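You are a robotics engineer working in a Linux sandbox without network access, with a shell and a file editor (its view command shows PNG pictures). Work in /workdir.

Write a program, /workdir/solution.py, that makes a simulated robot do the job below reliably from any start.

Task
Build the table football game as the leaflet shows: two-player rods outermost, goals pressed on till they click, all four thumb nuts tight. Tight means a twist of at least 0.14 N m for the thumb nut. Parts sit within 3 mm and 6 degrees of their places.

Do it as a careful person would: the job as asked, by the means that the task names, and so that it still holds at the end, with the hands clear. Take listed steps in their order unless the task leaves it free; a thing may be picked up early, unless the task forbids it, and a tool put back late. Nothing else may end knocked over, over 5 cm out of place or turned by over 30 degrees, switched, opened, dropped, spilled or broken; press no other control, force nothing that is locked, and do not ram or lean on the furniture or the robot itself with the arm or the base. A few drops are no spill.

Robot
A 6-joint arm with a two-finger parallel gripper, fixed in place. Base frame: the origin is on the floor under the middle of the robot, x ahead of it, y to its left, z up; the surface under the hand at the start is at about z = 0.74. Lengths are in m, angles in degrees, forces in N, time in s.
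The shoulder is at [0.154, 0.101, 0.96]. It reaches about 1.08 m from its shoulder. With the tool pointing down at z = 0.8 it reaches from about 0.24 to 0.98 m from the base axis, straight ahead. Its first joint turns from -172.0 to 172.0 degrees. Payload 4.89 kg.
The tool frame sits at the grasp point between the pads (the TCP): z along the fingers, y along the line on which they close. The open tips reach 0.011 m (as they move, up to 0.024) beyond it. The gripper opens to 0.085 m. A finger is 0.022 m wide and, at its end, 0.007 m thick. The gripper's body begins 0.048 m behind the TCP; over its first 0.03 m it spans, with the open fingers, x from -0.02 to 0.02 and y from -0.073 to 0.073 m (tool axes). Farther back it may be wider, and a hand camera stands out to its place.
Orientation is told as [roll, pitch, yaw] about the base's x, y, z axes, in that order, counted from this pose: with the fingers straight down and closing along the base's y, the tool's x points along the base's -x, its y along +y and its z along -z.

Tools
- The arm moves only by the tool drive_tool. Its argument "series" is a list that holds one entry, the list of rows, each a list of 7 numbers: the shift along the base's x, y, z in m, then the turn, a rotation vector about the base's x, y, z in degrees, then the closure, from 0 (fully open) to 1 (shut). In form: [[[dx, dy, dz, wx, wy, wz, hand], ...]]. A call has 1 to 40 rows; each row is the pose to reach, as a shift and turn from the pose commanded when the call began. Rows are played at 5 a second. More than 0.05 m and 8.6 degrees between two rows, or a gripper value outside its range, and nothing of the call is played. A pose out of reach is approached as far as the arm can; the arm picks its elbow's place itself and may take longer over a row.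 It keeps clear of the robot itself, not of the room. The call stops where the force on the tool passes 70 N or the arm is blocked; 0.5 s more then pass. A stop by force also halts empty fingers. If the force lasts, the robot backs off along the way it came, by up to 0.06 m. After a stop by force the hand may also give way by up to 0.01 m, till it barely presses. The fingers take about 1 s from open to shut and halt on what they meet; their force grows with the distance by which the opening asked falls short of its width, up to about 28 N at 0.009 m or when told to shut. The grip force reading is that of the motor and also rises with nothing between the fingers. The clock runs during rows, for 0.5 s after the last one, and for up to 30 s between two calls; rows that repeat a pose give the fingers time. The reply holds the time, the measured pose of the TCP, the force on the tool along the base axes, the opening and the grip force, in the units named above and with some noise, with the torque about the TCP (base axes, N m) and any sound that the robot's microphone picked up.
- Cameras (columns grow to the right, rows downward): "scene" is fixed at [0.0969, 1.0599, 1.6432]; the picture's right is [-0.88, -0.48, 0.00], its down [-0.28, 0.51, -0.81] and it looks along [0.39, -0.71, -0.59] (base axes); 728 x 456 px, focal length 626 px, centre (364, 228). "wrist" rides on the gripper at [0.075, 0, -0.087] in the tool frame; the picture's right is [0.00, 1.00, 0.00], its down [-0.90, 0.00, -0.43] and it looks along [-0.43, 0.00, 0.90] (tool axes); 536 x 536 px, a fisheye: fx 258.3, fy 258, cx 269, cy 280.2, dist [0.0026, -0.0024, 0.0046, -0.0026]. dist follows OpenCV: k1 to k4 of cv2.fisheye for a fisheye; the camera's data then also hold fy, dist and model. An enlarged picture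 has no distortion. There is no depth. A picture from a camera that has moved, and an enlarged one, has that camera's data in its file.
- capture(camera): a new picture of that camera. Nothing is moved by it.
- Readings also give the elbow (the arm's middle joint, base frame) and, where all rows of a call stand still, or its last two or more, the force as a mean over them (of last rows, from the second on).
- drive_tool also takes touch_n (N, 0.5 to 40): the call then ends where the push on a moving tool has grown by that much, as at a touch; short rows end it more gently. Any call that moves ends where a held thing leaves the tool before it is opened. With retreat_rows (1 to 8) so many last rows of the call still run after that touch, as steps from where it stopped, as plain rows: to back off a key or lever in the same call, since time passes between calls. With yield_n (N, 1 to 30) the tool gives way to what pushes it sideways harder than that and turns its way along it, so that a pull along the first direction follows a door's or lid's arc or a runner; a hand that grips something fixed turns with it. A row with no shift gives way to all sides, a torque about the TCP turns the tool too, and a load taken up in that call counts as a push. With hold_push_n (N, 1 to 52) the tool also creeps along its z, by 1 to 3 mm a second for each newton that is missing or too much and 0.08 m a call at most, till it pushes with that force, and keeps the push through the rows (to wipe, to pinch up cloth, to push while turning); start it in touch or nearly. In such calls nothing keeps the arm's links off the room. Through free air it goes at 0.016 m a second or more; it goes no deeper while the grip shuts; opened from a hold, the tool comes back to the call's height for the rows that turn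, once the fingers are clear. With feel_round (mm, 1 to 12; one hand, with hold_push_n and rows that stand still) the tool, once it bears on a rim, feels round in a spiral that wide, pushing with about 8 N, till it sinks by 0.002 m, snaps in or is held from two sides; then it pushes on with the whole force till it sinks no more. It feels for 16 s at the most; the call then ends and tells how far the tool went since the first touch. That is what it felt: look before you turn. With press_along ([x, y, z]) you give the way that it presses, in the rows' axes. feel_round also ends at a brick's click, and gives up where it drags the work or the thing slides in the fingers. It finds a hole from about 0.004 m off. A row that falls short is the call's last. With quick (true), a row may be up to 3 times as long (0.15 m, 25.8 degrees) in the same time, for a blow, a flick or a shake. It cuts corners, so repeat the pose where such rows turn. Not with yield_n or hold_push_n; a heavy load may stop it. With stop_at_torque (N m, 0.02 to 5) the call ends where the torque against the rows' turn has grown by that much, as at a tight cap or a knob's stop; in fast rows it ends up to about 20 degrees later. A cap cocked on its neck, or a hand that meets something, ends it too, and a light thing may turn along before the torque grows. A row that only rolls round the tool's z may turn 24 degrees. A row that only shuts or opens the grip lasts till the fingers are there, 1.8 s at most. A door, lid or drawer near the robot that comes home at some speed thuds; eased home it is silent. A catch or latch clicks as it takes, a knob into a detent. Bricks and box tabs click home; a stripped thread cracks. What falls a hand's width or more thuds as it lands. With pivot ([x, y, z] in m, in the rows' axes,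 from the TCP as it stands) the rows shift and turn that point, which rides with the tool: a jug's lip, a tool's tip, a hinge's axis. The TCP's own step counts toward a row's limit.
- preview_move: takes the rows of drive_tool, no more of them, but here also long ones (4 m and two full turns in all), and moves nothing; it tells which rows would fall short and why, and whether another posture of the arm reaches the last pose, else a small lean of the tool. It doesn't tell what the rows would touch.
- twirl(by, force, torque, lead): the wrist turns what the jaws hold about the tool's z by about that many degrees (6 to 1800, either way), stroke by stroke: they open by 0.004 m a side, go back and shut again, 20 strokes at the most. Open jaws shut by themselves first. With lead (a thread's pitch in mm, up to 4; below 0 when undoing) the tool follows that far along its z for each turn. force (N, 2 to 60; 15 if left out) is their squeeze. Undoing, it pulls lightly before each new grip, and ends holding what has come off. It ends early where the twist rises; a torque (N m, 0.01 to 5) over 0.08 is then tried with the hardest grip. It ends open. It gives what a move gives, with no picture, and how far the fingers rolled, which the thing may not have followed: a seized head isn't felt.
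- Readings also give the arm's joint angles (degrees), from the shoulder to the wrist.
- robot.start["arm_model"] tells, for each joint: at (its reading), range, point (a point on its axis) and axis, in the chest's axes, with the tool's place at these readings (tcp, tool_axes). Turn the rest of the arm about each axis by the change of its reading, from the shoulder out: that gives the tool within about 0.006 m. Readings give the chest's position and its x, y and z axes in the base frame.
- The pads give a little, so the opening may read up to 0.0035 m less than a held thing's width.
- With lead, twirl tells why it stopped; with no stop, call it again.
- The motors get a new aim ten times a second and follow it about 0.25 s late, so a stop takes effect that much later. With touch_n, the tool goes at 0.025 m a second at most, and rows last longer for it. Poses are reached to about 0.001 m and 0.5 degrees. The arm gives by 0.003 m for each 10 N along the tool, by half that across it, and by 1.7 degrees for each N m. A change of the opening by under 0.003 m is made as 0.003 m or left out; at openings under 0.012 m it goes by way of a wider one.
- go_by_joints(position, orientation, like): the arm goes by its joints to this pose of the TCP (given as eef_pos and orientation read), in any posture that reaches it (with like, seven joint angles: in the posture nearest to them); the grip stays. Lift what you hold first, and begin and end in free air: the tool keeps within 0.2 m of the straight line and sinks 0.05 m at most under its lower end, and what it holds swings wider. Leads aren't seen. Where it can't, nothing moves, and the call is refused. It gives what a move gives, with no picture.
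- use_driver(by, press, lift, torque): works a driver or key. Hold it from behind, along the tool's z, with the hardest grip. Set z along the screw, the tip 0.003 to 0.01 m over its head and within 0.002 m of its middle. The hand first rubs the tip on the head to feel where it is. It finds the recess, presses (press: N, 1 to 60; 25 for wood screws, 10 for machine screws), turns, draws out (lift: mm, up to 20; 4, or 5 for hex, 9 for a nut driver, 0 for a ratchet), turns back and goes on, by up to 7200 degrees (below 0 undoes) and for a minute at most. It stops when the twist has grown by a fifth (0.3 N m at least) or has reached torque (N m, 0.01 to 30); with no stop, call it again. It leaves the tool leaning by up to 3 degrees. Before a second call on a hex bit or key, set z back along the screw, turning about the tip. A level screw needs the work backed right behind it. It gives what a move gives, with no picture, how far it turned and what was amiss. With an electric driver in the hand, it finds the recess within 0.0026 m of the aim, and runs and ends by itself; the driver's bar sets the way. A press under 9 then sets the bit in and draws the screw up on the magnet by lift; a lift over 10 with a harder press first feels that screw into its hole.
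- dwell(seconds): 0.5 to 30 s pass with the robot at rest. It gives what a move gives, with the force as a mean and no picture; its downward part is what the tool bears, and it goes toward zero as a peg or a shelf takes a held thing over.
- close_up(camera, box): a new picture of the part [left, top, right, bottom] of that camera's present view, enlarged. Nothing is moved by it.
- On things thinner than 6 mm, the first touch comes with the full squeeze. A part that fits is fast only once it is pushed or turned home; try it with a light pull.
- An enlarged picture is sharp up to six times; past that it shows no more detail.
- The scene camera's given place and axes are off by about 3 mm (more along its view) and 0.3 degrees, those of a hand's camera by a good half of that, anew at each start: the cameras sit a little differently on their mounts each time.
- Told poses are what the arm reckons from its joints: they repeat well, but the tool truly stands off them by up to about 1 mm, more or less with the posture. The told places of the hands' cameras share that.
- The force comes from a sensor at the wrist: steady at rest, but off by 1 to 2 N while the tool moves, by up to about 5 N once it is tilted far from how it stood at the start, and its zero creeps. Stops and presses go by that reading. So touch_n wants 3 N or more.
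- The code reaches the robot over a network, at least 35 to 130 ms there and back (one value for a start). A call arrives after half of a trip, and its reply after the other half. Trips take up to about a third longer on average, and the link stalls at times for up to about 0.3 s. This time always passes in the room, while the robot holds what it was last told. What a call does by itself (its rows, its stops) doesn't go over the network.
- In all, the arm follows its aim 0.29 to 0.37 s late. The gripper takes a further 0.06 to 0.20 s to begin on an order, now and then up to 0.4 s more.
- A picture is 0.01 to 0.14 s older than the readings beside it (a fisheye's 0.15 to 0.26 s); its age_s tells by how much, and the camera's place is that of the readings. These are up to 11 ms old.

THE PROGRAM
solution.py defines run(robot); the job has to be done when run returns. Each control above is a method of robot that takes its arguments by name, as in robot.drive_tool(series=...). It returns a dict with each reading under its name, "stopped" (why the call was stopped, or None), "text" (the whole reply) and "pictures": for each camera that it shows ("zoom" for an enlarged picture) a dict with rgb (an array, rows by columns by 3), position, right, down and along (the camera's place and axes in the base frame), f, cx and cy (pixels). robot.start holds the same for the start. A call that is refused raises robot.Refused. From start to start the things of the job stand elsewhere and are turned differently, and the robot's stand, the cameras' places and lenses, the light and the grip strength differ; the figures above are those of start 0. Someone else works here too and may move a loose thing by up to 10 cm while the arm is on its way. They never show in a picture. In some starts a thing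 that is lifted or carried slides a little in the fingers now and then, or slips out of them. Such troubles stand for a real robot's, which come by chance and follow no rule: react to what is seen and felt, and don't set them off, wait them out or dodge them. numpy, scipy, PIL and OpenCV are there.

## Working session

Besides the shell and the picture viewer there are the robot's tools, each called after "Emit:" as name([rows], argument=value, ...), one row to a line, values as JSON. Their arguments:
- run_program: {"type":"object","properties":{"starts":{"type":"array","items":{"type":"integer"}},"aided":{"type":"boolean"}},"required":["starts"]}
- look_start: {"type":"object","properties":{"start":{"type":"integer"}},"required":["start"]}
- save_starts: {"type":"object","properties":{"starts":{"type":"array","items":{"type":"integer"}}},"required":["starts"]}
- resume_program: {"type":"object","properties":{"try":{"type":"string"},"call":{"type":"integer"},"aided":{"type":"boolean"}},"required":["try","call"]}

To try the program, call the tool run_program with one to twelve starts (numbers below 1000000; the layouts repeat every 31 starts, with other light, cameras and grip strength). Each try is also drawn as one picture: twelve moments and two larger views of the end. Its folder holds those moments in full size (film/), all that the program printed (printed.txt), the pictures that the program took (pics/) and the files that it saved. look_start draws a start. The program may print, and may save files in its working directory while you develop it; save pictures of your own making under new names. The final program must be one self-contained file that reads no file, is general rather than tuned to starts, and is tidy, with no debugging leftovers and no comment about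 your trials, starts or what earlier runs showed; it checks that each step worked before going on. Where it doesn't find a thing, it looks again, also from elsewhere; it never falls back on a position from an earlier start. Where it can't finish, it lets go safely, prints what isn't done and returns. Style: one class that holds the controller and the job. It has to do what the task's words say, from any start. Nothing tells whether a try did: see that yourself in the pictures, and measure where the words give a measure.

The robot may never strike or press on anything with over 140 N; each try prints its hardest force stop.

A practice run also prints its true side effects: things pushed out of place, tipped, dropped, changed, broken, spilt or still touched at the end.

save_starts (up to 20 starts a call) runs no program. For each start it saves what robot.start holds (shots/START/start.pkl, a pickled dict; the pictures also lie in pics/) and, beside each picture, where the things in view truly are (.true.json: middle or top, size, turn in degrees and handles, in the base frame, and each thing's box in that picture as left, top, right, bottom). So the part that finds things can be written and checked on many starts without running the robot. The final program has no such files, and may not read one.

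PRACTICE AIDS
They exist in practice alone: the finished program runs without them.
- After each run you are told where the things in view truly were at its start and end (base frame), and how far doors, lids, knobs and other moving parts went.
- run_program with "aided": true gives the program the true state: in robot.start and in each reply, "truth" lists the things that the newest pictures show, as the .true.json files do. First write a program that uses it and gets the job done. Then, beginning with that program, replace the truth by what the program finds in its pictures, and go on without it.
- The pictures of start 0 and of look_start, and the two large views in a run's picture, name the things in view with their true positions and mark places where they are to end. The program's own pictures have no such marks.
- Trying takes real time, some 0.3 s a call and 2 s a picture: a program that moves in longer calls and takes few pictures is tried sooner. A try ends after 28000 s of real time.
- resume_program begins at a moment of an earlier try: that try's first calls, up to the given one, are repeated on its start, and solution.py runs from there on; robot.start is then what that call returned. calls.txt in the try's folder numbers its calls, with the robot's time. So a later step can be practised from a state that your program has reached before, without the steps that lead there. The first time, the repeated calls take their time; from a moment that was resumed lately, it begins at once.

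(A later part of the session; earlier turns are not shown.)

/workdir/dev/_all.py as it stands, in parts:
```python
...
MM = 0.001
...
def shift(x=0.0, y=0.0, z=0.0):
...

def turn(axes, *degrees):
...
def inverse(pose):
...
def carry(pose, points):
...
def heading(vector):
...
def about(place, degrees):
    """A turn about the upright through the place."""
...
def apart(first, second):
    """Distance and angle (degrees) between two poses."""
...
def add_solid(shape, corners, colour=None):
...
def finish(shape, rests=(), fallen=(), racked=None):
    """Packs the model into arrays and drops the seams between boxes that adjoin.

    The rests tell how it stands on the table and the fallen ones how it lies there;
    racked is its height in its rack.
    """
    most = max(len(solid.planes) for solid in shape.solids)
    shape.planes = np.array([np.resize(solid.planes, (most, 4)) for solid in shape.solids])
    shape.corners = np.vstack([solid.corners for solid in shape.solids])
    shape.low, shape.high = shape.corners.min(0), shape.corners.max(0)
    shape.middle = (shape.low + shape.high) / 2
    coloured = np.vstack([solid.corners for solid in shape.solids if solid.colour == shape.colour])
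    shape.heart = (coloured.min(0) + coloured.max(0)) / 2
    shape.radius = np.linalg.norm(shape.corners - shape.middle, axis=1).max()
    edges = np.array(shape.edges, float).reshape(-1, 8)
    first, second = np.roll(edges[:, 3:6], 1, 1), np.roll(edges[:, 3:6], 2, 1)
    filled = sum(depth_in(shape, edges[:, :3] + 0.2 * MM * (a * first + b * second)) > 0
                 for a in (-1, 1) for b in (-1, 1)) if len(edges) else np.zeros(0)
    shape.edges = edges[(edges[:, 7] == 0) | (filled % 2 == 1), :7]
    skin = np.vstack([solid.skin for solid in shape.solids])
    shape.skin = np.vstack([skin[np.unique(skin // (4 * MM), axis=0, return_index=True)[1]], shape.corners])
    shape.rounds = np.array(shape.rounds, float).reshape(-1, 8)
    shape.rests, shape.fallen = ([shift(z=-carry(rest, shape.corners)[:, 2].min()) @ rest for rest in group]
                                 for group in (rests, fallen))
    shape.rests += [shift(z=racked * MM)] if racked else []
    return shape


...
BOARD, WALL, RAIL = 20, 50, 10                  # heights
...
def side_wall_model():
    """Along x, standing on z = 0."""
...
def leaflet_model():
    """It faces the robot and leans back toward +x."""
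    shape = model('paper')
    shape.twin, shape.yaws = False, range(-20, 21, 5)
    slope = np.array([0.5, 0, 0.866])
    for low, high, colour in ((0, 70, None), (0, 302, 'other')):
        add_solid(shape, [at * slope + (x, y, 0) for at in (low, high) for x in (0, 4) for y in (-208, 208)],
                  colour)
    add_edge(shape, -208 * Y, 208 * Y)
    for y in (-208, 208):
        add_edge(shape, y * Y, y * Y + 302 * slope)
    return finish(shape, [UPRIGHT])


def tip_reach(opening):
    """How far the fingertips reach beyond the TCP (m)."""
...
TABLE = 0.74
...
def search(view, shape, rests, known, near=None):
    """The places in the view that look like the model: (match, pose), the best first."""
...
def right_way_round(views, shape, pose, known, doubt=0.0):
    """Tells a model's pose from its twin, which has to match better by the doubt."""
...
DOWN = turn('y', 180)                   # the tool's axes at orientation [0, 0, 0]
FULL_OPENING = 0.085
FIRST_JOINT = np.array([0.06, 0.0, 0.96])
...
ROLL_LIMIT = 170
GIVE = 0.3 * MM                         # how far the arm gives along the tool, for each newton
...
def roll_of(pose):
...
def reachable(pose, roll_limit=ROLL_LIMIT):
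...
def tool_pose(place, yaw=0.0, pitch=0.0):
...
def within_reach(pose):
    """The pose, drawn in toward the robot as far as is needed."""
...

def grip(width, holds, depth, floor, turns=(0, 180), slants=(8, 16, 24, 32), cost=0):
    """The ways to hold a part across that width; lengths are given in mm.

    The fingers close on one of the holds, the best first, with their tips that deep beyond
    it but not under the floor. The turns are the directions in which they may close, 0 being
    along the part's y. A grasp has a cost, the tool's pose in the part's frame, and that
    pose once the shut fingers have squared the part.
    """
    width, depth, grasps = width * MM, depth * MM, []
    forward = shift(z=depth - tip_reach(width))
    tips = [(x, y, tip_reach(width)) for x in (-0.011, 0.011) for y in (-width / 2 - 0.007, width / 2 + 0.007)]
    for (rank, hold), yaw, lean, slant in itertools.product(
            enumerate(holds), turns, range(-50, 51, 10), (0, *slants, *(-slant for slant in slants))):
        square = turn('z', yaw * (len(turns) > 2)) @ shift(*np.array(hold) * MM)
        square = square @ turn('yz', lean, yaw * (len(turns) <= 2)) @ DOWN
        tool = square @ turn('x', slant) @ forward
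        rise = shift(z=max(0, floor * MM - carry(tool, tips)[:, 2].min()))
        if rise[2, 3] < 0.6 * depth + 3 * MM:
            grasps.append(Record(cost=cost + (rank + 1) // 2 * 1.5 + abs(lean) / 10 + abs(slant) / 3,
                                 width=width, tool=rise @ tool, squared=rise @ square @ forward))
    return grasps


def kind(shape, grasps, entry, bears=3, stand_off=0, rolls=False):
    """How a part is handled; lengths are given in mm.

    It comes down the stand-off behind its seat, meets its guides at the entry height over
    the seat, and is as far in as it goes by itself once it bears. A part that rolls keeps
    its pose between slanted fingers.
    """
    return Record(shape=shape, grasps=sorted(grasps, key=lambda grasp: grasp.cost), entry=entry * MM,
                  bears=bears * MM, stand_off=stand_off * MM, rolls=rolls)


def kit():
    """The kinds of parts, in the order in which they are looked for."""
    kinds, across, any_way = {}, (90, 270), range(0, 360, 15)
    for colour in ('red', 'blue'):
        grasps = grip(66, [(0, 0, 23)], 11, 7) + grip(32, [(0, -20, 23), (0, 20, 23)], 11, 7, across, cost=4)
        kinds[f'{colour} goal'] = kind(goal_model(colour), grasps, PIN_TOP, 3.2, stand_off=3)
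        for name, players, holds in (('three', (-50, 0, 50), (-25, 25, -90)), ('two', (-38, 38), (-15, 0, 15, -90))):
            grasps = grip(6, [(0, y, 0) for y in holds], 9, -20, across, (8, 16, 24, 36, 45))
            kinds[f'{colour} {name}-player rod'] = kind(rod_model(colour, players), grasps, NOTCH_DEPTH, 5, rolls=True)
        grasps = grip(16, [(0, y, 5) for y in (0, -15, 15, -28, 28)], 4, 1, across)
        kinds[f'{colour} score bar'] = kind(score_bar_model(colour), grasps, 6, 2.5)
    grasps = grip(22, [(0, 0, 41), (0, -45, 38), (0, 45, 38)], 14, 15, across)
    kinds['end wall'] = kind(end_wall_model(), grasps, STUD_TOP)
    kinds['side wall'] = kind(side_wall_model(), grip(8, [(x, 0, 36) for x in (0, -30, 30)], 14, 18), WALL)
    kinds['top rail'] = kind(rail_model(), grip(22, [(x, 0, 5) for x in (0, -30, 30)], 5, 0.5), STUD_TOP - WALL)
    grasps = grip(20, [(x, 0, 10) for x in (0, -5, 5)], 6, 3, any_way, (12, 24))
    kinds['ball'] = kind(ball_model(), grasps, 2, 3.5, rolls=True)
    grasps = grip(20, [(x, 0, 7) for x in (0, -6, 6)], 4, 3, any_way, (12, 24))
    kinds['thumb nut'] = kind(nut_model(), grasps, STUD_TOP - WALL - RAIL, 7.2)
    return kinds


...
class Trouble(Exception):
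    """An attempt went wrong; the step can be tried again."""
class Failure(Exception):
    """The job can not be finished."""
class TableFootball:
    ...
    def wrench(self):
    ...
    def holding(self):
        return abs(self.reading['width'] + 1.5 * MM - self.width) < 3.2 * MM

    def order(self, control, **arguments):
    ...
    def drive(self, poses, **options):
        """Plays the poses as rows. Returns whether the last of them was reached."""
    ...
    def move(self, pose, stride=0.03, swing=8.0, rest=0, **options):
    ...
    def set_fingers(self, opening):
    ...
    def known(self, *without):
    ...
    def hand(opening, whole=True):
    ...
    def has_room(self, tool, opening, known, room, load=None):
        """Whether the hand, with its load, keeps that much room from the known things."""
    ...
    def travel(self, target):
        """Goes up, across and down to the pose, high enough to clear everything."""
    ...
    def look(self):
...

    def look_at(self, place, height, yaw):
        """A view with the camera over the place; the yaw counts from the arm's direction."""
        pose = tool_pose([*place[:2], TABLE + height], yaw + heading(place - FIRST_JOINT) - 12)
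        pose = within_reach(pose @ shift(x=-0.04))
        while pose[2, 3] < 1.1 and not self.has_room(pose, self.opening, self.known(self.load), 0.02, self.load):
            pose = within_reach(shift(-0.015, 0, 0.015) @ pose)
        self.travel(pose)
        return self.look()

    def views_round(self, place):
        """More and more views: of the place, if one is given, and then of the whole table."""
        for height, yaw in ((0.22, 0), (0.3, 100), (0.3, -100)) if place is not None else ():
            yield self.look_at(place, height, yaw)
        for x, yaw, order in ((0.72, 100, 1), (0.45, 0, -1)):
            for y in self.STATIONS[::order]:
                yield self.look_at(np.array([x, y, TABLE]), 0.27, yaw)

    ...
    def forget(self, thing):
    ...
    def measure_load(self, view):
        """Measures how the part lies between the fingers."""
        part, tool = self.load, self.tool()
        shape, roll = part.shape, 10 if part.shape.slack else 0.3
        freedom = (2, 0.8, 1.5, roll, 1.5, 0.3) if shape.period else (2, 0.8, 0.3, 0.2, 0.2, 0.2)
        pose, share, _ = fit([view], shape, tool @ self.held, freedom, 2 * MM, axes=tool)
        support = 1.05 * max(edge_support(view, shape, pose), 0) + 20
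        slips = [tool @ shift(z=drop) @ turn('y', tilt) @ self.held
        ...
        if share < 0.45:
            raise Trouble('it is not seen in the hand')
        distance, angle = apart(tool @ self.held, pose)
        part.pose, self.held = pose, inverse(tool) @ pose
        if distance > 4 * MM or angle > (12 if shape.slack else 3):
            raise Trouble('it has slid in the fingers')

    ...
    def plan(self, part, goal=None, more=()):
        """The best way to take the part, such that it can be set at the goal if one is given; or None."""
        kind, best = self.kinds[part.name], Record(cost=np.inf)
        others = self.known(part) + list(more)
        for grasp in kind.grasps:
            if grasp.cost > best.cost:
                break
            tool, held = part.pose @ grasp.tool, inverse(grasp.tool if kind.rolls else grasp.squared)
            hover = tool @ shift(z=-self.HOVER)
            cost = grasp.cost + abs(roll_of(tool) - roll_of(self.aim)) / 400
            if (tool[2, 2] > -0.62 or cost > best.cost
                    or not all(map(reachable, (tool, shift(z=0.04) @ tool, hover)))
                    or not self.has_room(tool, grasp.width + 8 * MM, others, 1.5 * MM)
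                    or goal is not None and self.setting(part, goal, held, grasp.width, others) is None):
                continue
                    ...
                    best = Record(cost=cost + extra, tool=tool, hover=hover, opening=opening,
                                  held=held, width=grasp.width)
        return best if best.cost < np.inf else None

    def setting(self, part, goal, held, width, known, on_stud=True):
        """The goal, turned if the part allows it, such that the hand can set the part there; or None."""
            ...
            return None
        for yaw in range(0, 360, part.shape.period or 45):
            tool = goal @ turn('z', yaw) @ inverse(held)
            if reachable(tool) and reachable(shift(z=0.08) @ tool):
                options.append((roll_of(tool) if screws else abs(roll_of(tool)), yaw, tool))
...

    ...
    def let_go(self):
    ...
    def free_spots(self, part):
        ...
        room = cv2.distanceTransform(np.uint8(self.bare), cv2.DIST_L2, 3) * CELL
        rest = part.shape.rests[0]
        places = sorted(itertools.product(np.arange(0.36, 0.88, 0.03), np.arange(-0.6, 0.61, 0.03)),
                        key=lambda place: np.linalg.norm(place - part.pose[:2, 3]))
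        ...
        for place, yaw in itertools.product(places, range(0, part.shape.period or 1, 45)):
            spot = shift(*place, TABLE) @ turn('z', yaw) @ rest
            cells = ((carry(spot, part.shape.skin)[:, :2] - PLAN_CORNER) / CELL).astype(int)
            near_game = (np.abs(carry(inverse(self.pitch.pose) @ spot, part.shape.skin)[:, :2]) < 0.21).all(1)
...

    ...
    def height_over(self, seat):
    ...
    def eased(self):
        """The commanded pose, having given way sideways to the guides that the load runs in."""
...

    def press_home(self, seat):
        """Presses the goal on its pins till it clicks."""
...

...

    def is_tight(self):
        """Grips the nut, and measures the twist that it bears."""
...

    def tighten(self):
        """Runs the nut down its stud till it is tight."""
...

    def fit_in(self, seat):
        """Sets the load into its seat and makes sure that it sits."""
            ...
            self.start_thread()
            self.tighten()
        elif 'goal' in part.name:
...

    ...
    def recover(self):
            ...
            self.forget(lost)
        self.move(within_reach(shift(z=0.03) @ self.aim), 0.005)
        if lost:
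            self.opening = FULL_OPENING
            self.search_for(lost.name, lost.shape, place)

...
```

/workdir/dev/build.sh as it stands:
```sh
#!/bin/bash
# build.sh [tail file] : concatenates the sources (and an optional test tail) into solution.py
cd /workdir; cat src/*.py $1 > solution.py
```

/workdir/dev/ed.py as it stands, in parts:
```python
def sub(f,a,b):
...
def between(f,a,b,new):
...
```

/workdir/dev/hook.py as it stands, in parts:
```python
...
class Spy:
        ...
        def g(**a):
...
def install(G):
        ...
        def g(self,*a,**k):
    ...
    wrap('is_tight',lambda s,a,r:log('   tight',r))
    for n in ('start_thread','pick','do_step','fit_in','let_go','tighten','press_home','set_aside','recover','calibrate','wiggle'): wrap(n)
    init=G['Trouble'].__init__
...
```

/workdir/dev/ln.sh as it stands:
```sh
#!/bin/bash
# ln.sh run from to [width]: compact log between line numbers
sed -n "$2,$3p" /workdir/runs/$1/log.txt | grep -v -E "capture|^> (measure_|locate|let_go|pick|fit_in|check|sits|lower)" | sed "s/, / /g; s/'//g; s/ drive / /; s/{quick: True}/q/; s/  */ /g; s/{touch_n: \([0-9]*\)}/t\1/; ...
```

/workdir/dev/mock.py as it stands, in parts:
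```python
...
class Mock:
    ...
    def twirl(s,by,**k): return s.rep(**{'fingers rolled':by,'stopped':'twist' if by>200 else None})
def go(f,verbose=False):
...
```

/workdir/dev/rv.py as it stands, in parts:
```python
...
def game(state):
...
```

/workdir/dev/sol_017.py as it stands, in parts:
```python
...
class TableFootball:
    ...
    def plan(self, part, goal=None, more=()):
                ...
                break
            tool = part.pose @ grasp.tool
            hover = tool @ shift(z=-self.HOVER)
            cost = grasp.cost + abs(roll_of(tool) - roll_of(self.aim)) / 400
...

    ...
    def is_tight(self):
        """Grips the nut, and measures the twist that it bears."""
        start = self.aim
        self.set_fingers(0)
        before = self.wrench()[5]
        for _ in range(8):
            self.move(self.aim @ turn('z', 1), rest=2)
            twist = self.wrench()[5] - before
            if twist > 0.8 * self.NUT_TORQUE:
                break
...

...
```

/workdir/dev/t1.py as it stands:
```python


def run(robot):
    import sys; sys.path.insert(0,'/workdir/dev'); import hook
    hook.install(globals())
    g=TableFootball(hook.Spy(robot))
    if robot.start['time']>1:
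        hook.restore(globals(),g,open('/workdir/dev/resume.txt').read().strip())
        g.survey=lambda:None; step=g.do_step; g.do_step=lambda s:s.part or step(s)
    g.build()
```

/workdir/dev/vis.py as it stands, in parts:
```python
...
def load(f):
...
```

View /workdir/dev/m.png

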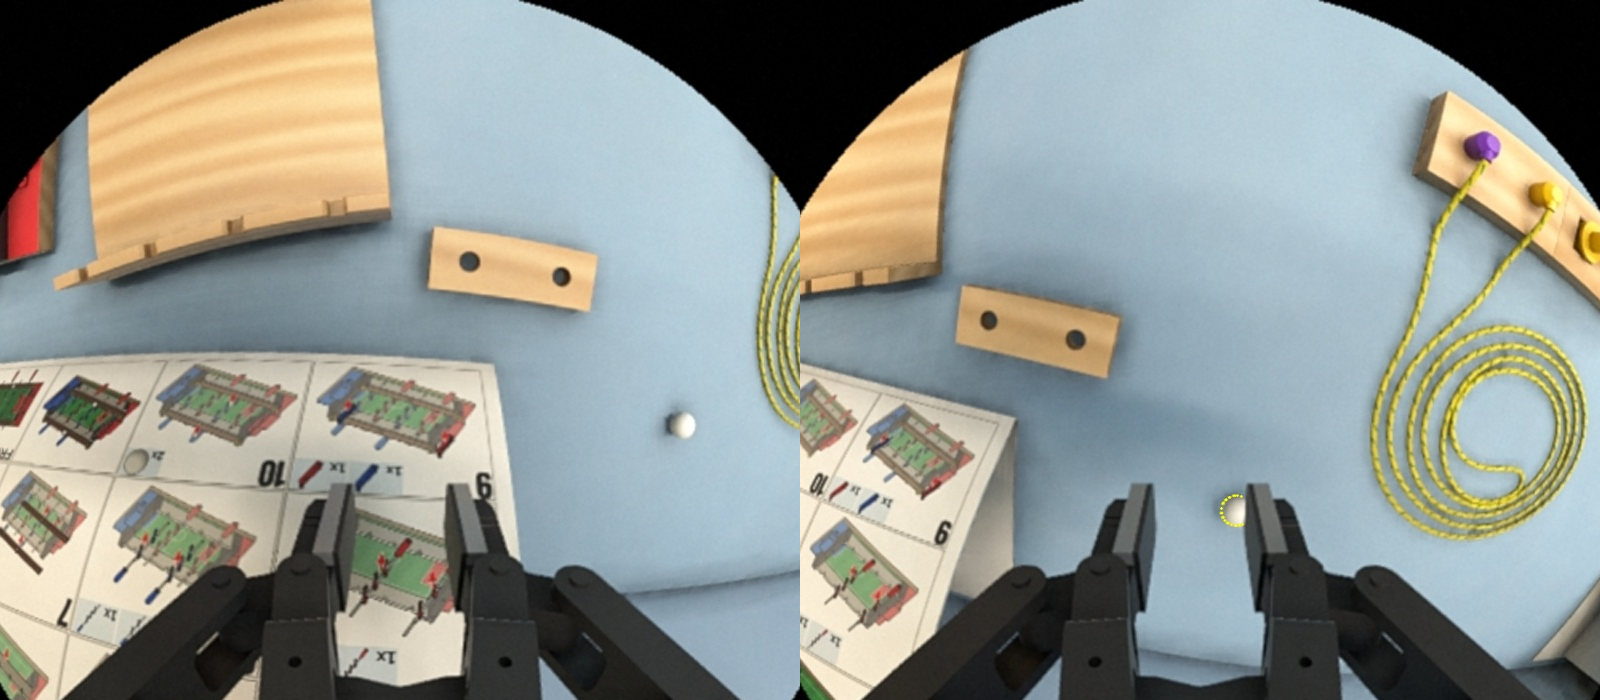

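```bash
cd /workdir/dev && cat ed.py && python - <<'E'
from ed import *
# ---- grasps
between(E,'def grip(','def kind(','''def grip(width, holds, depth, floor, turns=(0, 180), slants=(8, 16, 24, 32), squares=False, cost=0):
    """The ways to hold a part across that width; lengths are given in mm.

    The fingers close on one of the holds, the best first, with their tips that deep beyond
    it but not under the floor. The turns are the directions in which they may close, 0 being
    along the part's y. Slanted fingers square a thin, deeply held part as they shut. A grasp
    has a cost, the tool's pose in the part's frame, and the part's pose in the shut hand.
    """
    width, depth, grasps = width * MM, depth * MM, []
    forward = shift(z=depth - tip_reach(width))
    tips = [(x, y, tip_reach(width)) for x in (-0.011, 0.011) for y in (-width / 2 - 0.007, width / 2 + 0.007)]
    for (rank, hold), yaw, lean, slant in itertools.product(
            enumerate(holds), turns, range(-50, 51, 10), (0, *slants, *(-slant for slant in slants))):
        square = turn('z', yaw * (len(turns) > 2)) @ shift(*np.array(hold) * MM)
        square = square @ turn('yz', lean, yaw * (len(turns) <= 2)) @ DOWN
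        tool = square @ turn('x', slant) @ forward
        rise = shift(z=max(0, floor * MM - carry(tool, tips)[:, 2].min()))
        awkward = abs(lean) / 10 + abs(slant) / 3 + 3 * (slant != 0 and not squares)
        if rise[2, 3] < 0.6 * depth + 3 * MM:
            grasps.append(Record(cost=cost + (rank + 1) // 2 * 1.5 + awkward, width=width, tool=rise @ tool,
                                 held=inverse(rise @ (square @ forward if squares else tool))))
    return grasps


''')
sub(E,'''    the seat, and is as far in as it goes by itself once it bears. A part that rolls keeps
    its pose between slanted fingers.''','''    the seat, and is as far in as it goes by itself once it bears. Only a part that rolls
    is firm between slanted fingers.''')
sub(E,"14, 15, across)","14, 15, across, squares=True)")
sub(E,"    kinds['side wall'] = kind(side_wall_model(), grip(8, [(x, 0, 36) for x in (0, -30, 30)], 14, 18), WALL)\n",
"    grasps = grip(8, [(x, 0, 36) for x in (0, -30, 30)], 14, 18, squares=True)\n    kinds['side wall'] = kind(side_wall_model(), grasps, WALL)\n")
sub(F,"            tool, held = part.pose @ grasp.tool, inverse(grasp.tool if kind.rolls else grasp.squared)\n","            tool = part.pose @ grasp.tool\n")
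sub(F,"self.setting(part, goal, held, grasp.width, others) is None","self.setting(part, goal, grasp.held, grasp.width, others) is None")
sub(F,"held=held, width=grasp.width)","held=grasp.held, width=grasp.width)")
sub(F,'''        kind, best = self.kinds[part.name], Record(cost=np.inf)
        others = self.known(part) + list(more)
        for grasp in kind.grasps:''','''        best, others = Record(cost=np.inf), self.known(part) + list(more)
        for grasp in self.kinds[part.name].grasps:''')
between(F,'    def setting(','        for yaw in range(0, 360, part.shape.period or 45)','''    def setting(self, part, goal, held, width, known, to_fit=True):
        """The goal, turned if the part allows it, such that the hand can set the part there; or None."""
        screws, options = to_fit and part.name == 'thumb nut', []
        if to_fit and abs(held[1, 2]) > 0.06 and not self.kinds[part.name].rolls:
            return None
        if screws and (np.linalg.norm(carry(held, part.shape.middle)[:2]) > 2.5 * MM or held[2, 2] > -0.998):
            return None
''')
sub(F,"return abs(self.reading['width'] + 1.5 * MM - self.width) < 3.2 * MM","return -4.7 * MM < self.reading['width'] - self.width < 3.3 * MM")
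sub(F,"        rest = part.shape.rests[0]\n","")
sub(F,"turn('z', yaw) @ rest\n","turn('z', yaw) @ part.shape.stand\n")
sub(B,"    shape.rests += [shift(z=racked * MM)] if racked else []\n","    shape.stand = (shape.rests + shape.fallen + [None])[0]\n    shape.rests += [shift(z=racked * MM)] if racked else []\n")
# ---- looking
between(F,'    def look_at(','    def views_round(','''    def look_at(self, place, height, yaw):
        """A view of the place, leaning outward if it is far; the yaw counts from the arm's direction."""
        self.opening = self.opening if self.load else FULL_OPENING
        spot = shift(*place[:2], TABLE) @ turn('z', heading(place - FIRST_JOINT))
        for rise, lean in sorted(itertools.product(range(0, 200, 20), range(0, 50, 10)), key=lambda one: one[0] + 2 * one[1]):
            pose = spot @ turn('y', -lean) @ tool_pose([0, 0, height + rise * MM], yaw - 12) @ shift(x=-0.04)
            if reachable(pose) and self.has_room(pose, self.opening, self.known(self.load), 0.02, self.load):
                self.travel(pose)
                break
        return self.look()

''')
sub(B,'''    for low, high, colour in ((0, 70, None), (0, 302, 'other')):
        add_solid(shape, [at * slope + (x, y, 0) for at in (low, high) for x in (0, 4) for y in (-208, 208)],
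                  colour)
''','''    add_solid(shape, [at * slope + (x, y, 0) for at in (0, 70) for x in (0, 4) for y in (-208, 208)])
    add_solid(shape, [(x, y, z) for x, _, z in (0 * X, 302 * slope, 151 * X) for y in (-208, 208)], 'other')
''')
sub(F,'''        distance, angle = apart(tool @ self.held, pose)
        part.pose, self.held = pose, inverse(tool) @ pose
''','''        turned = inverse(pose) @ right_way_round([view], shape, pose, [], 0.02)
        if turned[0, 0] < 0:
            self.held = self.held @ turned
            raise Trouble('it is the other way round')
        distance, angle = apart(tool @ self.held, pose)
        part.pose, self.held = pose, inverse(tool) @ pose
''')
# ---- fitting
between(F,'    def press_home(','    def is_tight(','''    def is_fast(self):
        """Tries the load with a light pull."""
        start = self.tool()[2, 3]
        for _ in range(30):
            self.move(shift(z=0.7 * MM) @ self.eased(), rest=2)
            pull = self.zero[2] - self.wrench()[2]
            if pull > 2.2:
                self.move(shift(z=-pull * GIVE) @ self.aim)
                return True
            if self.tool()[2, 3] > start + 2.5 * MM:
                break
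        return False

    def press_home(self, seat):
        """Presses the goal on its pins till it clicks."""
        for force in (16, 24, 32, 40):
            self.drive([self.aim] * 10, hold_push_n=force)
            self.aim = shift(z=self.tool()[2, 3] - self.aim[2, 3] - force * GIVE) @ self.aim
            if re.search('heard.*(snap|click)', self.reading['text']):
                return
            if self.height_over(seat) > 4.5 * MM:
                break
        if not self.is_fast():
            raise Trouble('it does not click')

    def start_thread(self):
        """Turns the nut on to its thread without letting go."""
        stud = carry(self.tool() @ self.held, self.load.shape.middle)
        poses = [shift(z=-angle / 360 * MM) @ about(stud, -angle) @ self.aim
                 for angle in np.linspace(0, ROLL_LIMIT - 5 - roll_of(self.aim), 24)]
        self.drive(poses + poses[-1:] * 2, quick=True)
        if not self.is_fast():
            raise Trouble('it has not caught its thread')

''')
between(F,'    def tighten(','    def fit_in(','''    def tighten(self, seat):
        """Runs the nut down its stud till it is tight."""
        nut, self.load = self.load, None
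        stud = carry(self.tool() @ self.held, nut.shape.middle)
        on_rail = (self.pitch.pose @ seat)[2, 3] + tip_reach(self.width)
        self.set_fingers(0.03)
        for _ in range(8):
            height = np.clip(self.aim[2, 3], on_rail + 3 * MM, on_rail + 8.5 * MM)
            self.move(tool_pose([*stud[:2], height], heading(-self.aim[:, 0])))
            self.order(self.robot.twirl, by=1800, force=15, torque=self.NUT_TORQUE, lead=1.0)
            self.aim = self.tool()
            if self.reading['width'] < self.width / 2:
                self.forget(nut)
                raise Trouble('it has left its stud')
            if self.reading['stopped'] and self.is_tight():
                return self.move(shift(z=0.05) @ self.aim, 0.012)
        raise Failure('a thumb nut does not get tight')

''')
sub(F,"            self.tighten()","            self.tighten(seat)")
sub(F,'''        self.move(within_reach(shift(z=0.03) @ self.aim), 0.005)
        if lost:
            self.opening = FULL_OPENING
            self.search_for''','''        start = self.aim
        self.move(within_reach(shift(z=0.03) @ start), 0.005, rest=2)
        if self.load and self.zero[2] - self.wrench()[2] > 7:
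            self.move(start, 0.005)
            self.let_go()
        if lost:
            self.search_for''')
E
cat mock.py | head -60; grep -n "tight True" -B12 ../runs/018_start5/log.txt | cut -c1-200 | head -20
```

```text
def sub(f,a,b):
    s=open(f).read(); assert s.count(a)==1,(f,a,s.count(a)); open(f,'w').write(s.replace(a,b))
def between(f,a,b,new):
    s=open(f).read(); assert s.count(a)==1,(a,s.count(a)); i=s.index(a); j=s.index(b,i+1) if b else len(s); open(f,'w').write(s[:i]+new+s[j:])
A,B,C,D,E,F=['/workdir/src/'+n for n in ('a_geometry.py','b_models.py','c_vision.py','d_search.py','e_arm.py','f_control.py')]
H='/workdir/dev/hook.py'
"""Control flow and planning against a kinematic stand-in, from a saved survey."""
from lib import *
import hook
class Mock:
    class Refused(Exception): pass
    def __init__(s,aim):
        s.pose=aim; s.w=0.085; s.n=0; s.g=None; s.F=0; s.start=s.rep(); s.seat=None; s.rows=0; s.tw=0
    def rep(s,**k):
        o=Rotation.from_matrix((s.pose@inverse(DOWN))[:3,:3]).as_euler('xyz',degrees=True)
        return dict({'eef_pos':list(s.pose[:3,3]),'orientation':list(o),'force':[0,0,s.F],'ft_torque':[0,0,0],'width':s.w,'stopped':None,'text':'heard: snap','time':0},**k)
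    def drive_tool(s,series,quick=False,**k):
        rows=np.array(series[0]); assert 1<=len(rows)<=40; s.rows+=len(rows); s.n+=1
        prev=s.pose; base=s.pose
        for r in rows:
            p=small_motion(np.r_[0,0,0,np.radians(r[3:6])])@base; p[:3,3]=base[:3,3]+r[:3]
            d,a=apart(prev,p); assert d<=0.05*(3 if quick else 1) and a<=8.6*(3 if quick else 1),(d,a); prev=p
            if not reachable(p,175.5) and wrist_of(p[:3,3],p[:3,2])[1]>ARM_LENGTH-0.008 or abs(roll_of(p))>175: print('   unreachable row',show(p),roll_of(p))
            if quick and not s.g.has_room(p,max(s.w,0.085*(1-r[6])),s.g.known(s.g.load),-0.003,s.g.load): print('   collides',show(p))
        s.pose=p; w=0.085*(1-rows[-1,6])
        s.w=s.g.width if w==0 else w
        s.F=5 if s.seat is not None and s.g.load and (inverse(s.g.pitch.pose)@s.pose@s.g.held)[2,3]<s.seat[2,3]+0.0005 else 0
        if k.get('touch_n')==4: s.pose=shift(z=0.02)@p; return s.rep(stopped='touch')
        return s.rep()
    def twirl(s,by,**k): return s.rep(**{'fingers rolled':by,'stopped':'twist' if by>200 else None})
def go(f,verbose=False):
    st=pickle.load(open(f,'rb')); m=Mock(st['aim']); g=TableFootball(m); m.g=g
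    hook.restore(globals(),g,f); g.survey=lambda:None
    g.look=lambda:None; g.measure_load=lambda v:None; g.measure_board=lambda v:None
    def loc(p,v): return True
    g.locate=loc; g.start_thread=lambda:None; g.is_tight=lambda:True
    globals()['fit_resting']=None
    import lib; lib.fit_resting=lambda v,s,p,*a:(p,1,0); lib.right_way_round=lambda v,s,p,*a:p
    def sits(p,seat,v): p.pose=g.pitch.pose@seat; return True
    g.sits=sits
    low=g.lower
    def lower(seat,*a): m.seat=seat; low(seat,*a); m.seat=None
    g.lower=lower
    notes=[]
    pick=g.pick
    def mypick(part,goal):
        pick(part,goal); t=np.degrees(np.arccos(-g.aim[2,2])); c=np.linalg.norm(carry(g.held,part.shape.heart)[:2])
        if t>3: notes.append('%s lean %.0f'%(part.name,t))
    g.pick=mypick
    sa=g.set_aside
    def mysa(): p=g.load; sa(); notes.append('aside %.2f,%.2f'%tuple(p.pose[:2,3]))
    g.set_aside=mysa
    step=g.do_step; g.do_step=lambda s:s.part or step(s)
    t0=time.time(); g.build(); print(f,'%.0fs'%(time.time()-t0),m.n,'calls',*notes,sep=' | ')
if __name__=='__main__':
    for f in sys.argv[1:]: go(f)
624-#314 t743.2 twirl  {'by': 1800, 'force': 15, 'torque': 0.25, 'lead': 1.0} [750.3, -205.7, 850.3] [0.1, 0.0, 177.4] F [-0.21, 0.55, -0.5] T [-0.1, -0.01, -0.02] w29.6 g0  fingers rolled: 900.0 stro
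625-#315 t744.1 drive 1  [750.3, -205.7, 850.3] [0.1, 0.0, 177.4] F [-0.2, 0.4, -0.5] T [-0.05, -0.01, 0.0] w29.6 g0  
626-#316 t767.9 twirl  {'by': 1800, 'force': 15, 'torque': 0.25, 'lead': 1.0} [750.7, -205.7, 850.4] [-0.1, 0.1, -18.2] F [-0.26, 0.27, -0.69] T [-0.05, -0.02, -0.01] w29.6 g0 STOP the twist at the wr
627-> is_tight
628-#317 t769.5 drive 2  [750.7, -205.7, 850.5] [-0.1, 0.1, -18.3] F [-0.27, 0.27, -0.53] T [-0.22, 0.0, -0.05] w19.6 g40  
629-#318 t770.8 drive 3  [750.7, -205.7, 850.5] [-0.1, 0.1, -18.8] F [-0.29, 0.16, -0.61] T [-0.04, 0.01, 0.13] w19.6 g40  
630-#319 t772.1 drive 3  [750.7, -205.7, 850.5] [-0.1, 0.1, -19.8] F [-0.24, 0.31, -0.43] T [-0.07, 0.02, 0.16] w19.2 g41  
631-#320 t773.4 drive 3  [750.7, -205.7, 850.5] [-0.1, 0.1, -20.7] F [-0.26, 0.35, -0.4] T [-0.02, -0.08, 0.14] w19.6 g41  
632-#321 t774.7 drive 3  [750.8, -205.7, 850.5] [0.0, 0.1, -21.5] F [-0.26, 0.24, -0.5] T [0.07, -0.15, 0.17] w19.6 g41  
633-#322 t776.0 drive 3  [750.7, -205.8, 850.4] [0.0, 0.1, -22.8] F [-0.32, 0.19, -0.7] T [-0.09, -0.09, 0.29] w19.6 g41  
634-#323 t777.4 drive 2  [750.7, -205.8, 850.4] [0.0, 0.1, -22.8] F [-0.3, 0.36, -0.85] T [-0.04, -0.01, 0.01] w30.4 g0  
635-#324 t778.3 drive 1  [750.7, -205.7, 850.4] [0.0, 0.1, -18.0] F [-0.2, 0.2, -0.6] T [-0.03, -0.02, -0.01] w30.4 g0  
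636:   tight True
--
672-#343 t814.4 drive 2  [576.3, 85.0, 852.8] [0.2, 0.0, -170.5] F [-0.36, 0.39, -0.91] T [-0.06, -0.03, 0.0] w30.4 g0  
673-#344 t815.3 drive 1  [575.4, 83.7, 852.9] [0.2, 0.0, -170.5] F [0.0, 0.6, -0.6] T [-0.09, 0.03, 0.01] w30.4 g0  
674-#345 t877.5 twirl  {'by': 1800, 'force': 15, 'torque': 0.25, 'lead': 1.0} [575.0, 84.3, 851.6] [-0.9, 0.0, -160.5] F [-0.23, 0.22, -0.61] T [-0.03, 0.0, 0.0] w31.2 g0  fingers rolled: 890.0 stroke
675-#346 t878.5 drive 1  [575.1, 84.4, 851.7] [0.2, 0.0, -160.0] F [-0.4, 0.5, -0.5] T [-0.05, -0.03, 0.0] w31.2 g0  
676-#347 t940.7 twirl  {'by': 1800, 'force': 15, 'torque': 0.25, 'lead': 1.0} [575.5, 84.7, 850.8] [-0.8, 0.2, -160.4] F [-0.69, 0.6, -0.8] T [-0.08, -0.05, 0.02] w31.6 g0  fingers rolled: 900.0 strok
677-#348 t941.6 drive 1  [574.8, 83.8, 850.7] [0.2, 0.2, -160.4] F [-0.4, 0.9, -0.8] T [-0.12, -0.03, 0.01] w31.6 g0  Traceback (most recent call last):
  File "<stdin>", line 52, in <module>
  File "/workdir/dev/ed.py", line 2, in sub
    s=open(f).read(); assert s.count(a)==1,(f,a,s.count(a)); open(f,'w').write(s.replace(a,b))
                             ^^^^^^^^^^^^^
AssertionError: ('/workdir/src/b_models.py', '    shape.rests += [shift(z=racked * MM)] if racked else []\n', 0)
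```

```bash
cd /workdir/dev && python - <<'E'
from ed import *
sub(A,"    shape.rests += [shift(z=racked * MM)] if racked else []\n","    shape.stand = (shape.rests + shape.fallen + [None])[0]\n    shape.rests += [shift(z=racked * MM)] if racked else []\n")
# ---- looking
between(F,'    def look_at(','    def views_round(','''    def look_at(self, place, height, yaw):
        """A view of the place, leaning outward if it is far; the yaw counts from the arm's direction."""
        self.opening = self.opening if self.load else FULL_OPENING
        spot = shift(*place[:2], TABLE) @ turn('z', heading(place - FIRST_JOINT))
        for rise, lean in sorted(itertools.product(range(10), range(5)), key=sum):
            pose = spot @ turn('y', -10 * lean) @ tool_pose([0, 0, height + 0.02 * rise], yaw - 12) @ shift(x=-0.04)
            if reachable(pose) and self.has_room(pose, self.opening, self.known(self.load), 0.02, self.load):
                self.travel(pose)
                break
        return self.look()

''')
sub(B,'''    for low, high, colour in ((0, 70, None), (0, 302, 'other')):
        add_solid(shape, [at * slope + (x, y, 0) for at in (low, high) for x in (0, 4) for y in (-208, 208)],
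                  colour)
''','''    add_solid(shape, [at * slope + (x, y, 0) for at in (0, 70) for x in (0, 4) for y in (-208, 208)])
    add_solid(shape, [(x, y, z) for x, _, z in (0 * X, 302 * slope, 151 * X) for y in (-208, 208)], 'other')
''')
sub(F,'''        distance, angle = apart(tool @ self.held, pose)
        part.pose, self.held = pose, inverse(tool) @ pose
''','''        turned = inverse(pose) @ right_way_round([view], shape, pose, [], 0.02)
        if turned[0, 0] < 0:
            self.held = self.held @ turned
            raise Trouble('it is the other way round')
        distance, angle = apart(tool @ self.held, pose)
        part.pose, self.held = pose, inverse(tool) @ pose
''')
# ---- fitting
between(F,'    def press_home(','    def is_tight(','''    def is_fast(self):
        """Tries the load with a light pull."""
        start = self.tool()[2, 3]
        for _ in range(30):
            self.move(shift(z=0.7 * MM) @ self.eased(), rest=2)
            pull = self.zero[2] - self.wrench()[2]
            if pull > 2.2:
                self.move(shift(z=-pull * GIVE) @ self.aim)
                return True
            if self.tool()[2, 3] > start + 2.5 * MM:
                break
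        return False

    def press_home(self, seat):
        """Presses the goal on its pins till it clicks."""
        for force in (16, 24, 32, 40):
            self.drive([self.aim] * 10, hold_push_n=force)
            self.aim = shift(z=self.tool()[2, 3] - self.aim[2, 3] - force * GIVE) @ self.aim
            if re.search('heard.*(snap|click)', self.reading['text']):
                return
            if self.height_over(seat) > 4.5 * MM:
                break
        if not self.is_fast():
            raise Trouble('it does not click')

    def start_thread(self):
        """Turns the nut on to its thread without letting go."""
        stud = carry(self.tool() @ self.held, self.load.shape.middle)
        poses = [shift(z=-angle / 360 * MM) @ about(stud, -angle) @ self.aim
                 for angle in np.linspace(0, ROLL_LIMIT - 5 - roll_of(self.aim), 24)]
        self.drive(poses + poses[-1:] * 2, quick=True)
        if not self.is_fast():
            raise Trouble('it has not caught its thread')

''')
between(F,'    def tighten(','    def fit_in(','''    def tighten(self, seat):
        """Runs the nut down its stud till it is tight."""
        nut, self.load = self.load, None
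        stud = carry(self.tool() @ self.held, nut.shape.middle)
        on_rail = (self.pitch.pose @ seat)[2, 3] + tip_reach(self.width)
        self.set_fingers(0.03)
        for _ in range(8):
            height = np.clip(self.aim[2, 3], on_rail + 4 * MM, on_rail + 7 * MM)
            self.move(tool_pose([*stud[:2], height], heading(-self.aim[:, 0])))
            self.order(self.robot.twirl, by=1800, force=15, torque=self.NUT_TORQUE, lead=1.0)
            self.aim = self.tool()
            if self.reading['width'] < self.width / 2:
                self.forget(nut)
                raise Trouble('it has left its stud')
            if self.reading['stopped'] and self.is_tight():
                return self.move(shift(z=0.05) @ self.aim, 0.012)
        raise Failure('a thumb nut does not get tight')

''')
sub(F,"            self.tighten()","            self.tighten(seat)")
sub(F,'''        self.move(within_reach(shift(z=0.03) @ self.aim), 0.005)
        if lost:
            self.opening = FULL_OPENING
            self.search_for''','''        start = self.aim
        self.move(within_reach(shift(z=0.03) @ start), 0.005, rest=2)
        if self.load and self.zero[2] - self.wrench()[2] > 7:
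            self.move(start, 0.005)
            self.let_go()
        if lost:
            self.search_for''')
sub('mock.py',"g.is_tight=lambda:True","g.is_tight=lambda:True; g.is_fast=lambda:True")
sub('mock.py',"def twirl(s,by,**k): return","def twirl(s,by,**k): s.w=0.03; return")
E
for s in 6 9 10 11; do python mock.py ../runs/018_start$s/state18.pkl 2>&1 | grep -v collides | cut -c1-400; done
```

```text
Not done: []
../runs/018_start6/state18.pkl | 13s | 348 | calls | blue goal lean 20 | aside 0.60,0.54 | red two-player rod lean 12 | thumb nut lean 10 | aside 0.78,-0.39
   unreachable row (0.7878 -0.3053 0.8469 | -179.99 30.00 0.21) 154.8365166658556
   unreachable row (0.7936 -0.3052 0.8570 | -179.99 30.00 0.20) 155.00256548531496
   unreachable row (0.7995 -0.3052 0.8671 | -179.99 30.00 0.20) 155.16861430477434
thumb nut: there is no way to hold it
thumb nut: there is no way to hold it
thumb nut: there is no way to hold it
thumb nut: there is no way to hold it
thumb nut: there is no way to hold it
thumb nut: there is no way to hold it
thumb nut: there is no way to hold it
thumb nut: there is no way to hold it
thumb nut: there is no way to hold it
thumb nut: there is no way to hold it
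thumb nut: there is no way to hold it
thumb nut: there is no way to hold it
thumb nut: giving up
Not done: ['thumb nut', 'red score bar', 'blue score bar', 'ball', 'ball']
../runs/018_start9/state18.pkl | 21s | 310 | calls | end wall lean 30 | thumb nut lean 20 | aside 0.48,-0.33
Not done: []
../runs/018_start10/state18.pkl | 22s | 356 | calls | red goal lean 30 | blue goal lean 30 | aside 0.60,0.48 | thumb nut lean 10 | aside 0.78,-0.39 | thumb nut lean 10 | aside 0.78,-0.39 | ball lean 10
ball: there is no way to hold it
ball: there is no way to hold it
ball: there is no way to hold it
ball: there is no way to hold it
ball: there is no way to hold it
ball: there is no way to hold it
ball: there is no way to hold it
ball: there is no way to hold it
ball: there is no way to hold it
ball: there is no way to hold it
ball: there is no way to hold it
ball: there is no way to hold it
ball: giving up
Not done: ['ball']
../runs/018_start11/state18.pkl | 44s | 377 | calls | end wall lean 40 | aside 0.51,-0.45 | top rail lean 10 | thumb nut lean 10 | aside 0.51,-0.45 | thumb nut lean 20 | aside 0.51,-0.45 | thumb nut lean 30 | aside 0.51,-0.45 | red score bar lean 10 | ball lean 20
```

```bash
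cd /workdir && dev/ln.sh 018_start9 28 58 120 | grep -E "nut|board|leaf|back"; grep -n -E "set_aside|found.*n 9[0-9]|> pick thumb" runs/018_start9/log.txt | cut -c1-120; grep -E "found.*n 9[0-9]|thumb nut \(" runs/017_start9/log.txt | cut -c1-120
```

```text
 correction (0.4 0.2 -1.6 | -0.06 0.05 0.02) back 1.0899473909859219
 board (714.0 -160.5 759.9 | -0.00 0.01 -89.81)
 leaflet (907.9 212.3 738.9 | 0.04 0.02 -0.92)
 peg board (649.0 659.0 742.8 | 0.08 0.04 0.11)
 thumb nut (938.7 -88.9 740.1 | -0.00 -0.06 5.00)
 thumb nut (960.4 -332.7 740.0 | 0.00 -0.06 -7.50)
 thumb nut (889.3 -321.4 740.1 | 0.01 -0.06 -2.50)
 thumb nut (970.1 -528.6 740.0 | -0.03 -0.04 0.00)
583:> pick thumb nut 
588:   found (890.3 -322.7 740.2 | 0.00 0.00 0.00) share 0.89 n 94
635:> pick thumb nut 
640:   found (938.5 -90.7 740.3 | 0.00 0.00 0.00) share 0.77 n 94
685:> pick thumb nut 
690:   found (960.9 -333.9 740.3 | 0.00 0.00 0.00) share 0.83 n 94
   thumb nut (889.8 -321.1 740.1 | 0.00 -0.07 -5.00)
   thumb nut (938.6 -89.0 740.0 | -0.01 -0.06 0.00)
   thumb nut (960.9 -332.2 740.0 | -0.01 -0.06 0.00)
   thumb nut (969.7 -528.5 740.0 | -0.01 -0.04 -0.00)
   found (939.1 -90.0 740.1 | 0.00 0.00 0.00) share 0.79 n 94
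   found (890.7 -322.5 740.2 | 0.00 0.00 0.00) share 0.85 n 94
   found (867.4 -153.9 740.1 | 0.00 0.00 0.00) share 0.72 n 94
   found (867.9 -153.4 740.2 | 0.00 0.00 0.00) share 0.72 n 94
   found (867.9 -153.1 740.0 | 0.00 0.00 0.00) share 0.72 n 94
   found (868.1 -153.1 740.1 | 0.00 0.00 0.00) share 0.65 n 93
   found (867.9 -153.2 740.1 | 0.00 0.00 0.00) share 0.64 n 94
   found (867.9 -153.1 740.1 | 0.00 0.00 0.00) share 0.69 n 94
   found (867.9 -153.1 740.2 | 0.00 0.00 0.00) share 0.71 n 94
   found (866.9 -154.0 740.1 | 0.00 0.00 0.00) share 0.71 n 93
   found (867.8 -153.1 740.0 | 0.00 0.00 0.00) share 0.65 n 93
   found (868.0 -153.2 740.0 | 0.00 0.00 0.00) share 0.70 n 94
   found (867.9 -153.4 740.0 | 0.00 0.00 0.00) share 0.69 n 93
   found (867.2 -154.0 740.1 | 0.00 0.00 0.00) share 0.68 n 93
```

```bash
cd /workdir/dev && python - <<'E'
from ed import *
sub(E,'''        tool = square @ turn('x', slant) @ forward
        rise = shift(z=max(0, floor * MM - carry(tool, tips)[:, 2].min()))
''','''        square = square @ shift(x=0.7 * np.sign(square[2, 0]) * lacking(square @ forward))
        tool = square @ turn('x', slant) @ forward
        rise = shift(z=lacking(tool))
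''')
sub(E,'''    width, depth, grasps = width * MM, depth * MM, []
''','''    def lacking(tool):
        return max(0, floor * MM - carry(tool, tips)[:, 2].min())

    width, depth, grasps = width * MM, depth * MM, []
''')
sub(E,"np.sign(square[2, 0])","np.sign(square[2, 0].round(3))")
sub(E,"range(-50, 51, 10)","range(-60, 61, 10)")
sub(F,"tool[2, 2] > -0.62","tool[2, 2] > -0.49")
E
cat > reachmap.py <<'E'
from rv import *
g=game('/workdir/runs/018_start9/state18.pkl'); g.things=g.things[:1]; g.back=2
for name,k in g.kinds.items():
    if name.startswith('blue'): continue
    out=[]
    for yaw in (0,45,90):
        last=None
        for r in np.arange(0.88,1.2,0.02):
            p=Record(name=name,shape=k.shape,pose=shift(0.06+r*np.cos(.6),r*np.sin(.6),TABLE)@turn('z',yaw+np.degrees(.6))@k.shape.rests[-1],seat=None)
            b=g.plan(p)
            if b is None: break
            last=(round(r,2),round(np.degrees(np.arccos(-b.tool[2,2]))))
        out.append(last)
    print(name,len(k.grasps),out)
E
python reachmap.py
```

```text
red goal 622 [(np.float64(1.06), 50), (np.float64(1.06), 54), (np.float64(1.08), 50)]
red three-player rod 858 [(np.float64(1.06), 45), (np.float64(1.06), 41), (np.float64(1.1), 60)]
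red two-player rod 1144 [(np.float64(1.06), 45), (np.float64(1.06), 46), (np.float64(1.08), 50)]
red score bar 450 [(np.float64(0.98), 16), (np.float64(1.04), 50), (np.float64(1.08), 50)]
end wall 702 [(np.float64(1.02), 32), (np.float64(1.06), 50), (np.float64(1.1), 50)]
side wall 702 [(np.float64(1.08), 40), (np.float64(1.06), 50), (np.float64(1.0), 24)]
top rail 270 [(np.float64(1.1), 50), (np.float64(1.06), 50), (np.float64(0.96), 16)]
ball 3528 [(np.float64(1.06), 50), (np.float64(1.06), 50), (np.float64(1.06), 50)]
thumb nut 1656 [(np.float64(1.06), 50), (np.float64(1.06), 50), (np.float64(1.06), 50)]
```

```bash
cd /workdir/dev && sed -i 's/range(-60, 61, 10)/range(-50, 51, 10)/' ../src/e_arm.py && sed -i 's/tool\[2, 2\] > -0.49/tool[2, 2] > -0.55/' ../src/f_control.py && (for s in 5 6 7 9; do python mock.py ../runs/018_start$s/state18.pkl 2>&1 | grep -v collides | uniq | cut -c1-400; done > /tmp/a.txt & for s in 10 12 13; do python mock.py ../runs/018_start$s/state18.pkl 2>&1 | grep -v collides | uniq| cut -c1-400; done > /tmp/b.txt; wait; cat /tmp/a.txt /tmp/b.txt); cat sv.py | head -40
```

```text
Not done: []
../runs/018_start5/state18.pkl | 9s | 334 | calls | aside 0.81,-0.30
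Not done: []
../runs/018_start6/state18.pkl | 15s | 348 | calls | blue goal lean 20 | aside 0.60,0.54 | red two-player rod lean 12 | thumb nut lean 10 | aside 0.78,-0.39
Not done: []
../runs/018_start7/state18.pkl | 9s | 329 | calls | end wall lean 16 | red three-player rod lean 3 | top rail lean 10 | top rail lean 20
   unreachable row (0.7878 -0.3053 0.8469 | -179.99 30.00 0.21) 154.8365166658556
   unreachable row (0.7936 -0.3052 0.8570 | -179.99 30.00 0.20) 155.00256548531496
   unreachable row (0.7995 -0.3052 0.8671 | -179.99 30.00 0.20) 155.16861430477434
Not done: []
../runs/018_start9/state18.pkl | 15s | 348 | calls | end wall lean 30 | thumb nut lean 20 | aside 0.48,-0.33 | thumb nut lean 40 | aside 0.48,-0.36
Not done: []
../runs/018_start10/state18.pkl | 31s | 356 | calls | red goal lean 30 | blue goal lean 30 | aside 0.60,0.48 | thumb nut lean 10 | aside 0.78,-0.39 | thumb nut lean 10 | aside 0.78,-0.39 | ball lean 10
   unreachable row (0.7903 -0.4078 0.8132 | -180.00 -20.00 120.00) 18.586498744091625
   unreachable row (0.7922 -0.4112 0.8242 | -180.00 -20.00 120.00) 18.504189995104326
   unreachable row (0.7942 -0.4147 0.8352 | 180.00 -20.00 120.00) 18.421881246117007
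Not done: []
../runs/018_start12/state18.pkl | 9s | 336 | calls | blue goal lean 10 | red two-player rod lean 3 | thumb nut lean 20 | aside 0.78,-0.39
/workdir/dev/mock.py:41: RuntimeWarning: invalid value encountered in arccos
  pick(part,goal); t=np.degrees(np.arccos(-g.aim[2,2])); c=np.linalg.norm(carry(g.held,part.shape.heart)[:2])
   unreachable row (0.7622 -0.4412 0.8242 | -180.00 -20.00 120.00) 15.93426159511953
   unreachable row (0.7642 -0.4447 0.8352 | 180.00 -20.00 120.00) 15.862456764416503
Not done: []
../runs/018_start13/state18.pkl | 15s | 344 | calls | blue two-player rod lean 4 | thumb nut lean 10 | aside 0.81,-0.30 | thumb nut lean 20 | aside 0.75,-0.42 | red score bar lean 20 | blue score bar lean 10
"""Replays the survey of a run through the real code."""
from lib import *
import hook
class Replay:
    class Refused(Exception): pass
    def __init__(s,run):
        s.fs=sorted(glob.glob(f'/workdir/runs/{run}/pics/*wrist.png'))[1:]; s.n=0
        s.start={'eef_pos':[0,0,1],'orientation':[0,0,0],'force':[0,0,0],'ft_torque':[0,0,0],'width':.085}
def replay(run):
    r=Replay(run); g=TableFootball(r); V=[]
    g.travel=lambda p:None
    def look():
        v=view_of(load(r.fs.pop(0)),g.correction)
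        cam=np.eye(4); cam[:3,:3]=np.array([[0,1,0],[-.903,0,-.43],[-.43,0,.903]]).T; cam[:3,3]=.075,0,-.087
        v.hiders=[(g.hand(.085,False),v.told@inverse(cam))]; V.append(v); return v
    g.look=look; g.survey(); return g,V
if __name__=='__main__':
    g,V=replay(sys.argv[1])
    for t in g.things: print(t.name,show(t.pose))
    montage([overlay(v,g.known(),1.2) for v in V[:5]],'/workdir/dev/a.png',3)
    m=g.kinds['ball'].shape; kn=g.known(*g.loose('ball'))
    for i,v in enumerate(V[:5]):
        for match,p in search(v,m,m.rests,kn)[:4]:
            q,sh,n=fit_resting(v,m,raised_clear(v,m,p,kn),kn); print(i,round(match,2),q[:3,3].round(3),round(sh,2),n,round(likeness(v,m,q,kn),2),g.on_table(q[:3,3]))
```

```bash
cd /workdir/dev && python - <<'E'
from ed import *
between(F,'    def press_home(','    def start_thread(','''    def press_home(self, seat):
        """Presses the goal on its pins till it clicks."""
        clicked, push = False, 0
        while not clicked and push < 32 and self.height_over(seat) > -4 * MM:
            self.move(shift(z=-1.5 * MM) @ self.eased(), rest=4)
            clicked = re.search('heard.*(snap|click)', self.reading['text'])
            push = self.wrench()[2] - self.zero[2]
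        self.move(shift(z=push * GIVE) @ self.aim, rest=2)
        if not clicked and not self.is_fast():
            raise Trouble('it does not click')

''')
sub(F,"if reachable(tool) and reachable(shift(z=0.08) @ tool):","if all(map(reachable, (tool, shift(z=0.08) @ tool, tool @ shift(z=-0.07)))):")
sub(H,"for n in ('start_thread',","for n in ('is_fast','start_thread',")
E
python mock.py ../runs/018_start9/state18.pkl ../runs/018_start12/state18.pkl 2>&1 | grep -v collides | uniq | cut -c1-400; cd ..; dev/build.sh dev/t1.py
```

```text
Not done: []
../runs/018_start9/state18.pkl | 13s | 350 | calls | end wall lean 22 | thumb nut lean 20 | aside 0.48,-0.33 | thumb nut lean 40 | aside 0.48,-0.36
Not done: []
../runs/018_start12/state18.pkl | 8s | 338 | calls | blue goal lean 10 | red two-player rod lean 3 | thumb nut lean 20 | aside 0.78,-0.39
```

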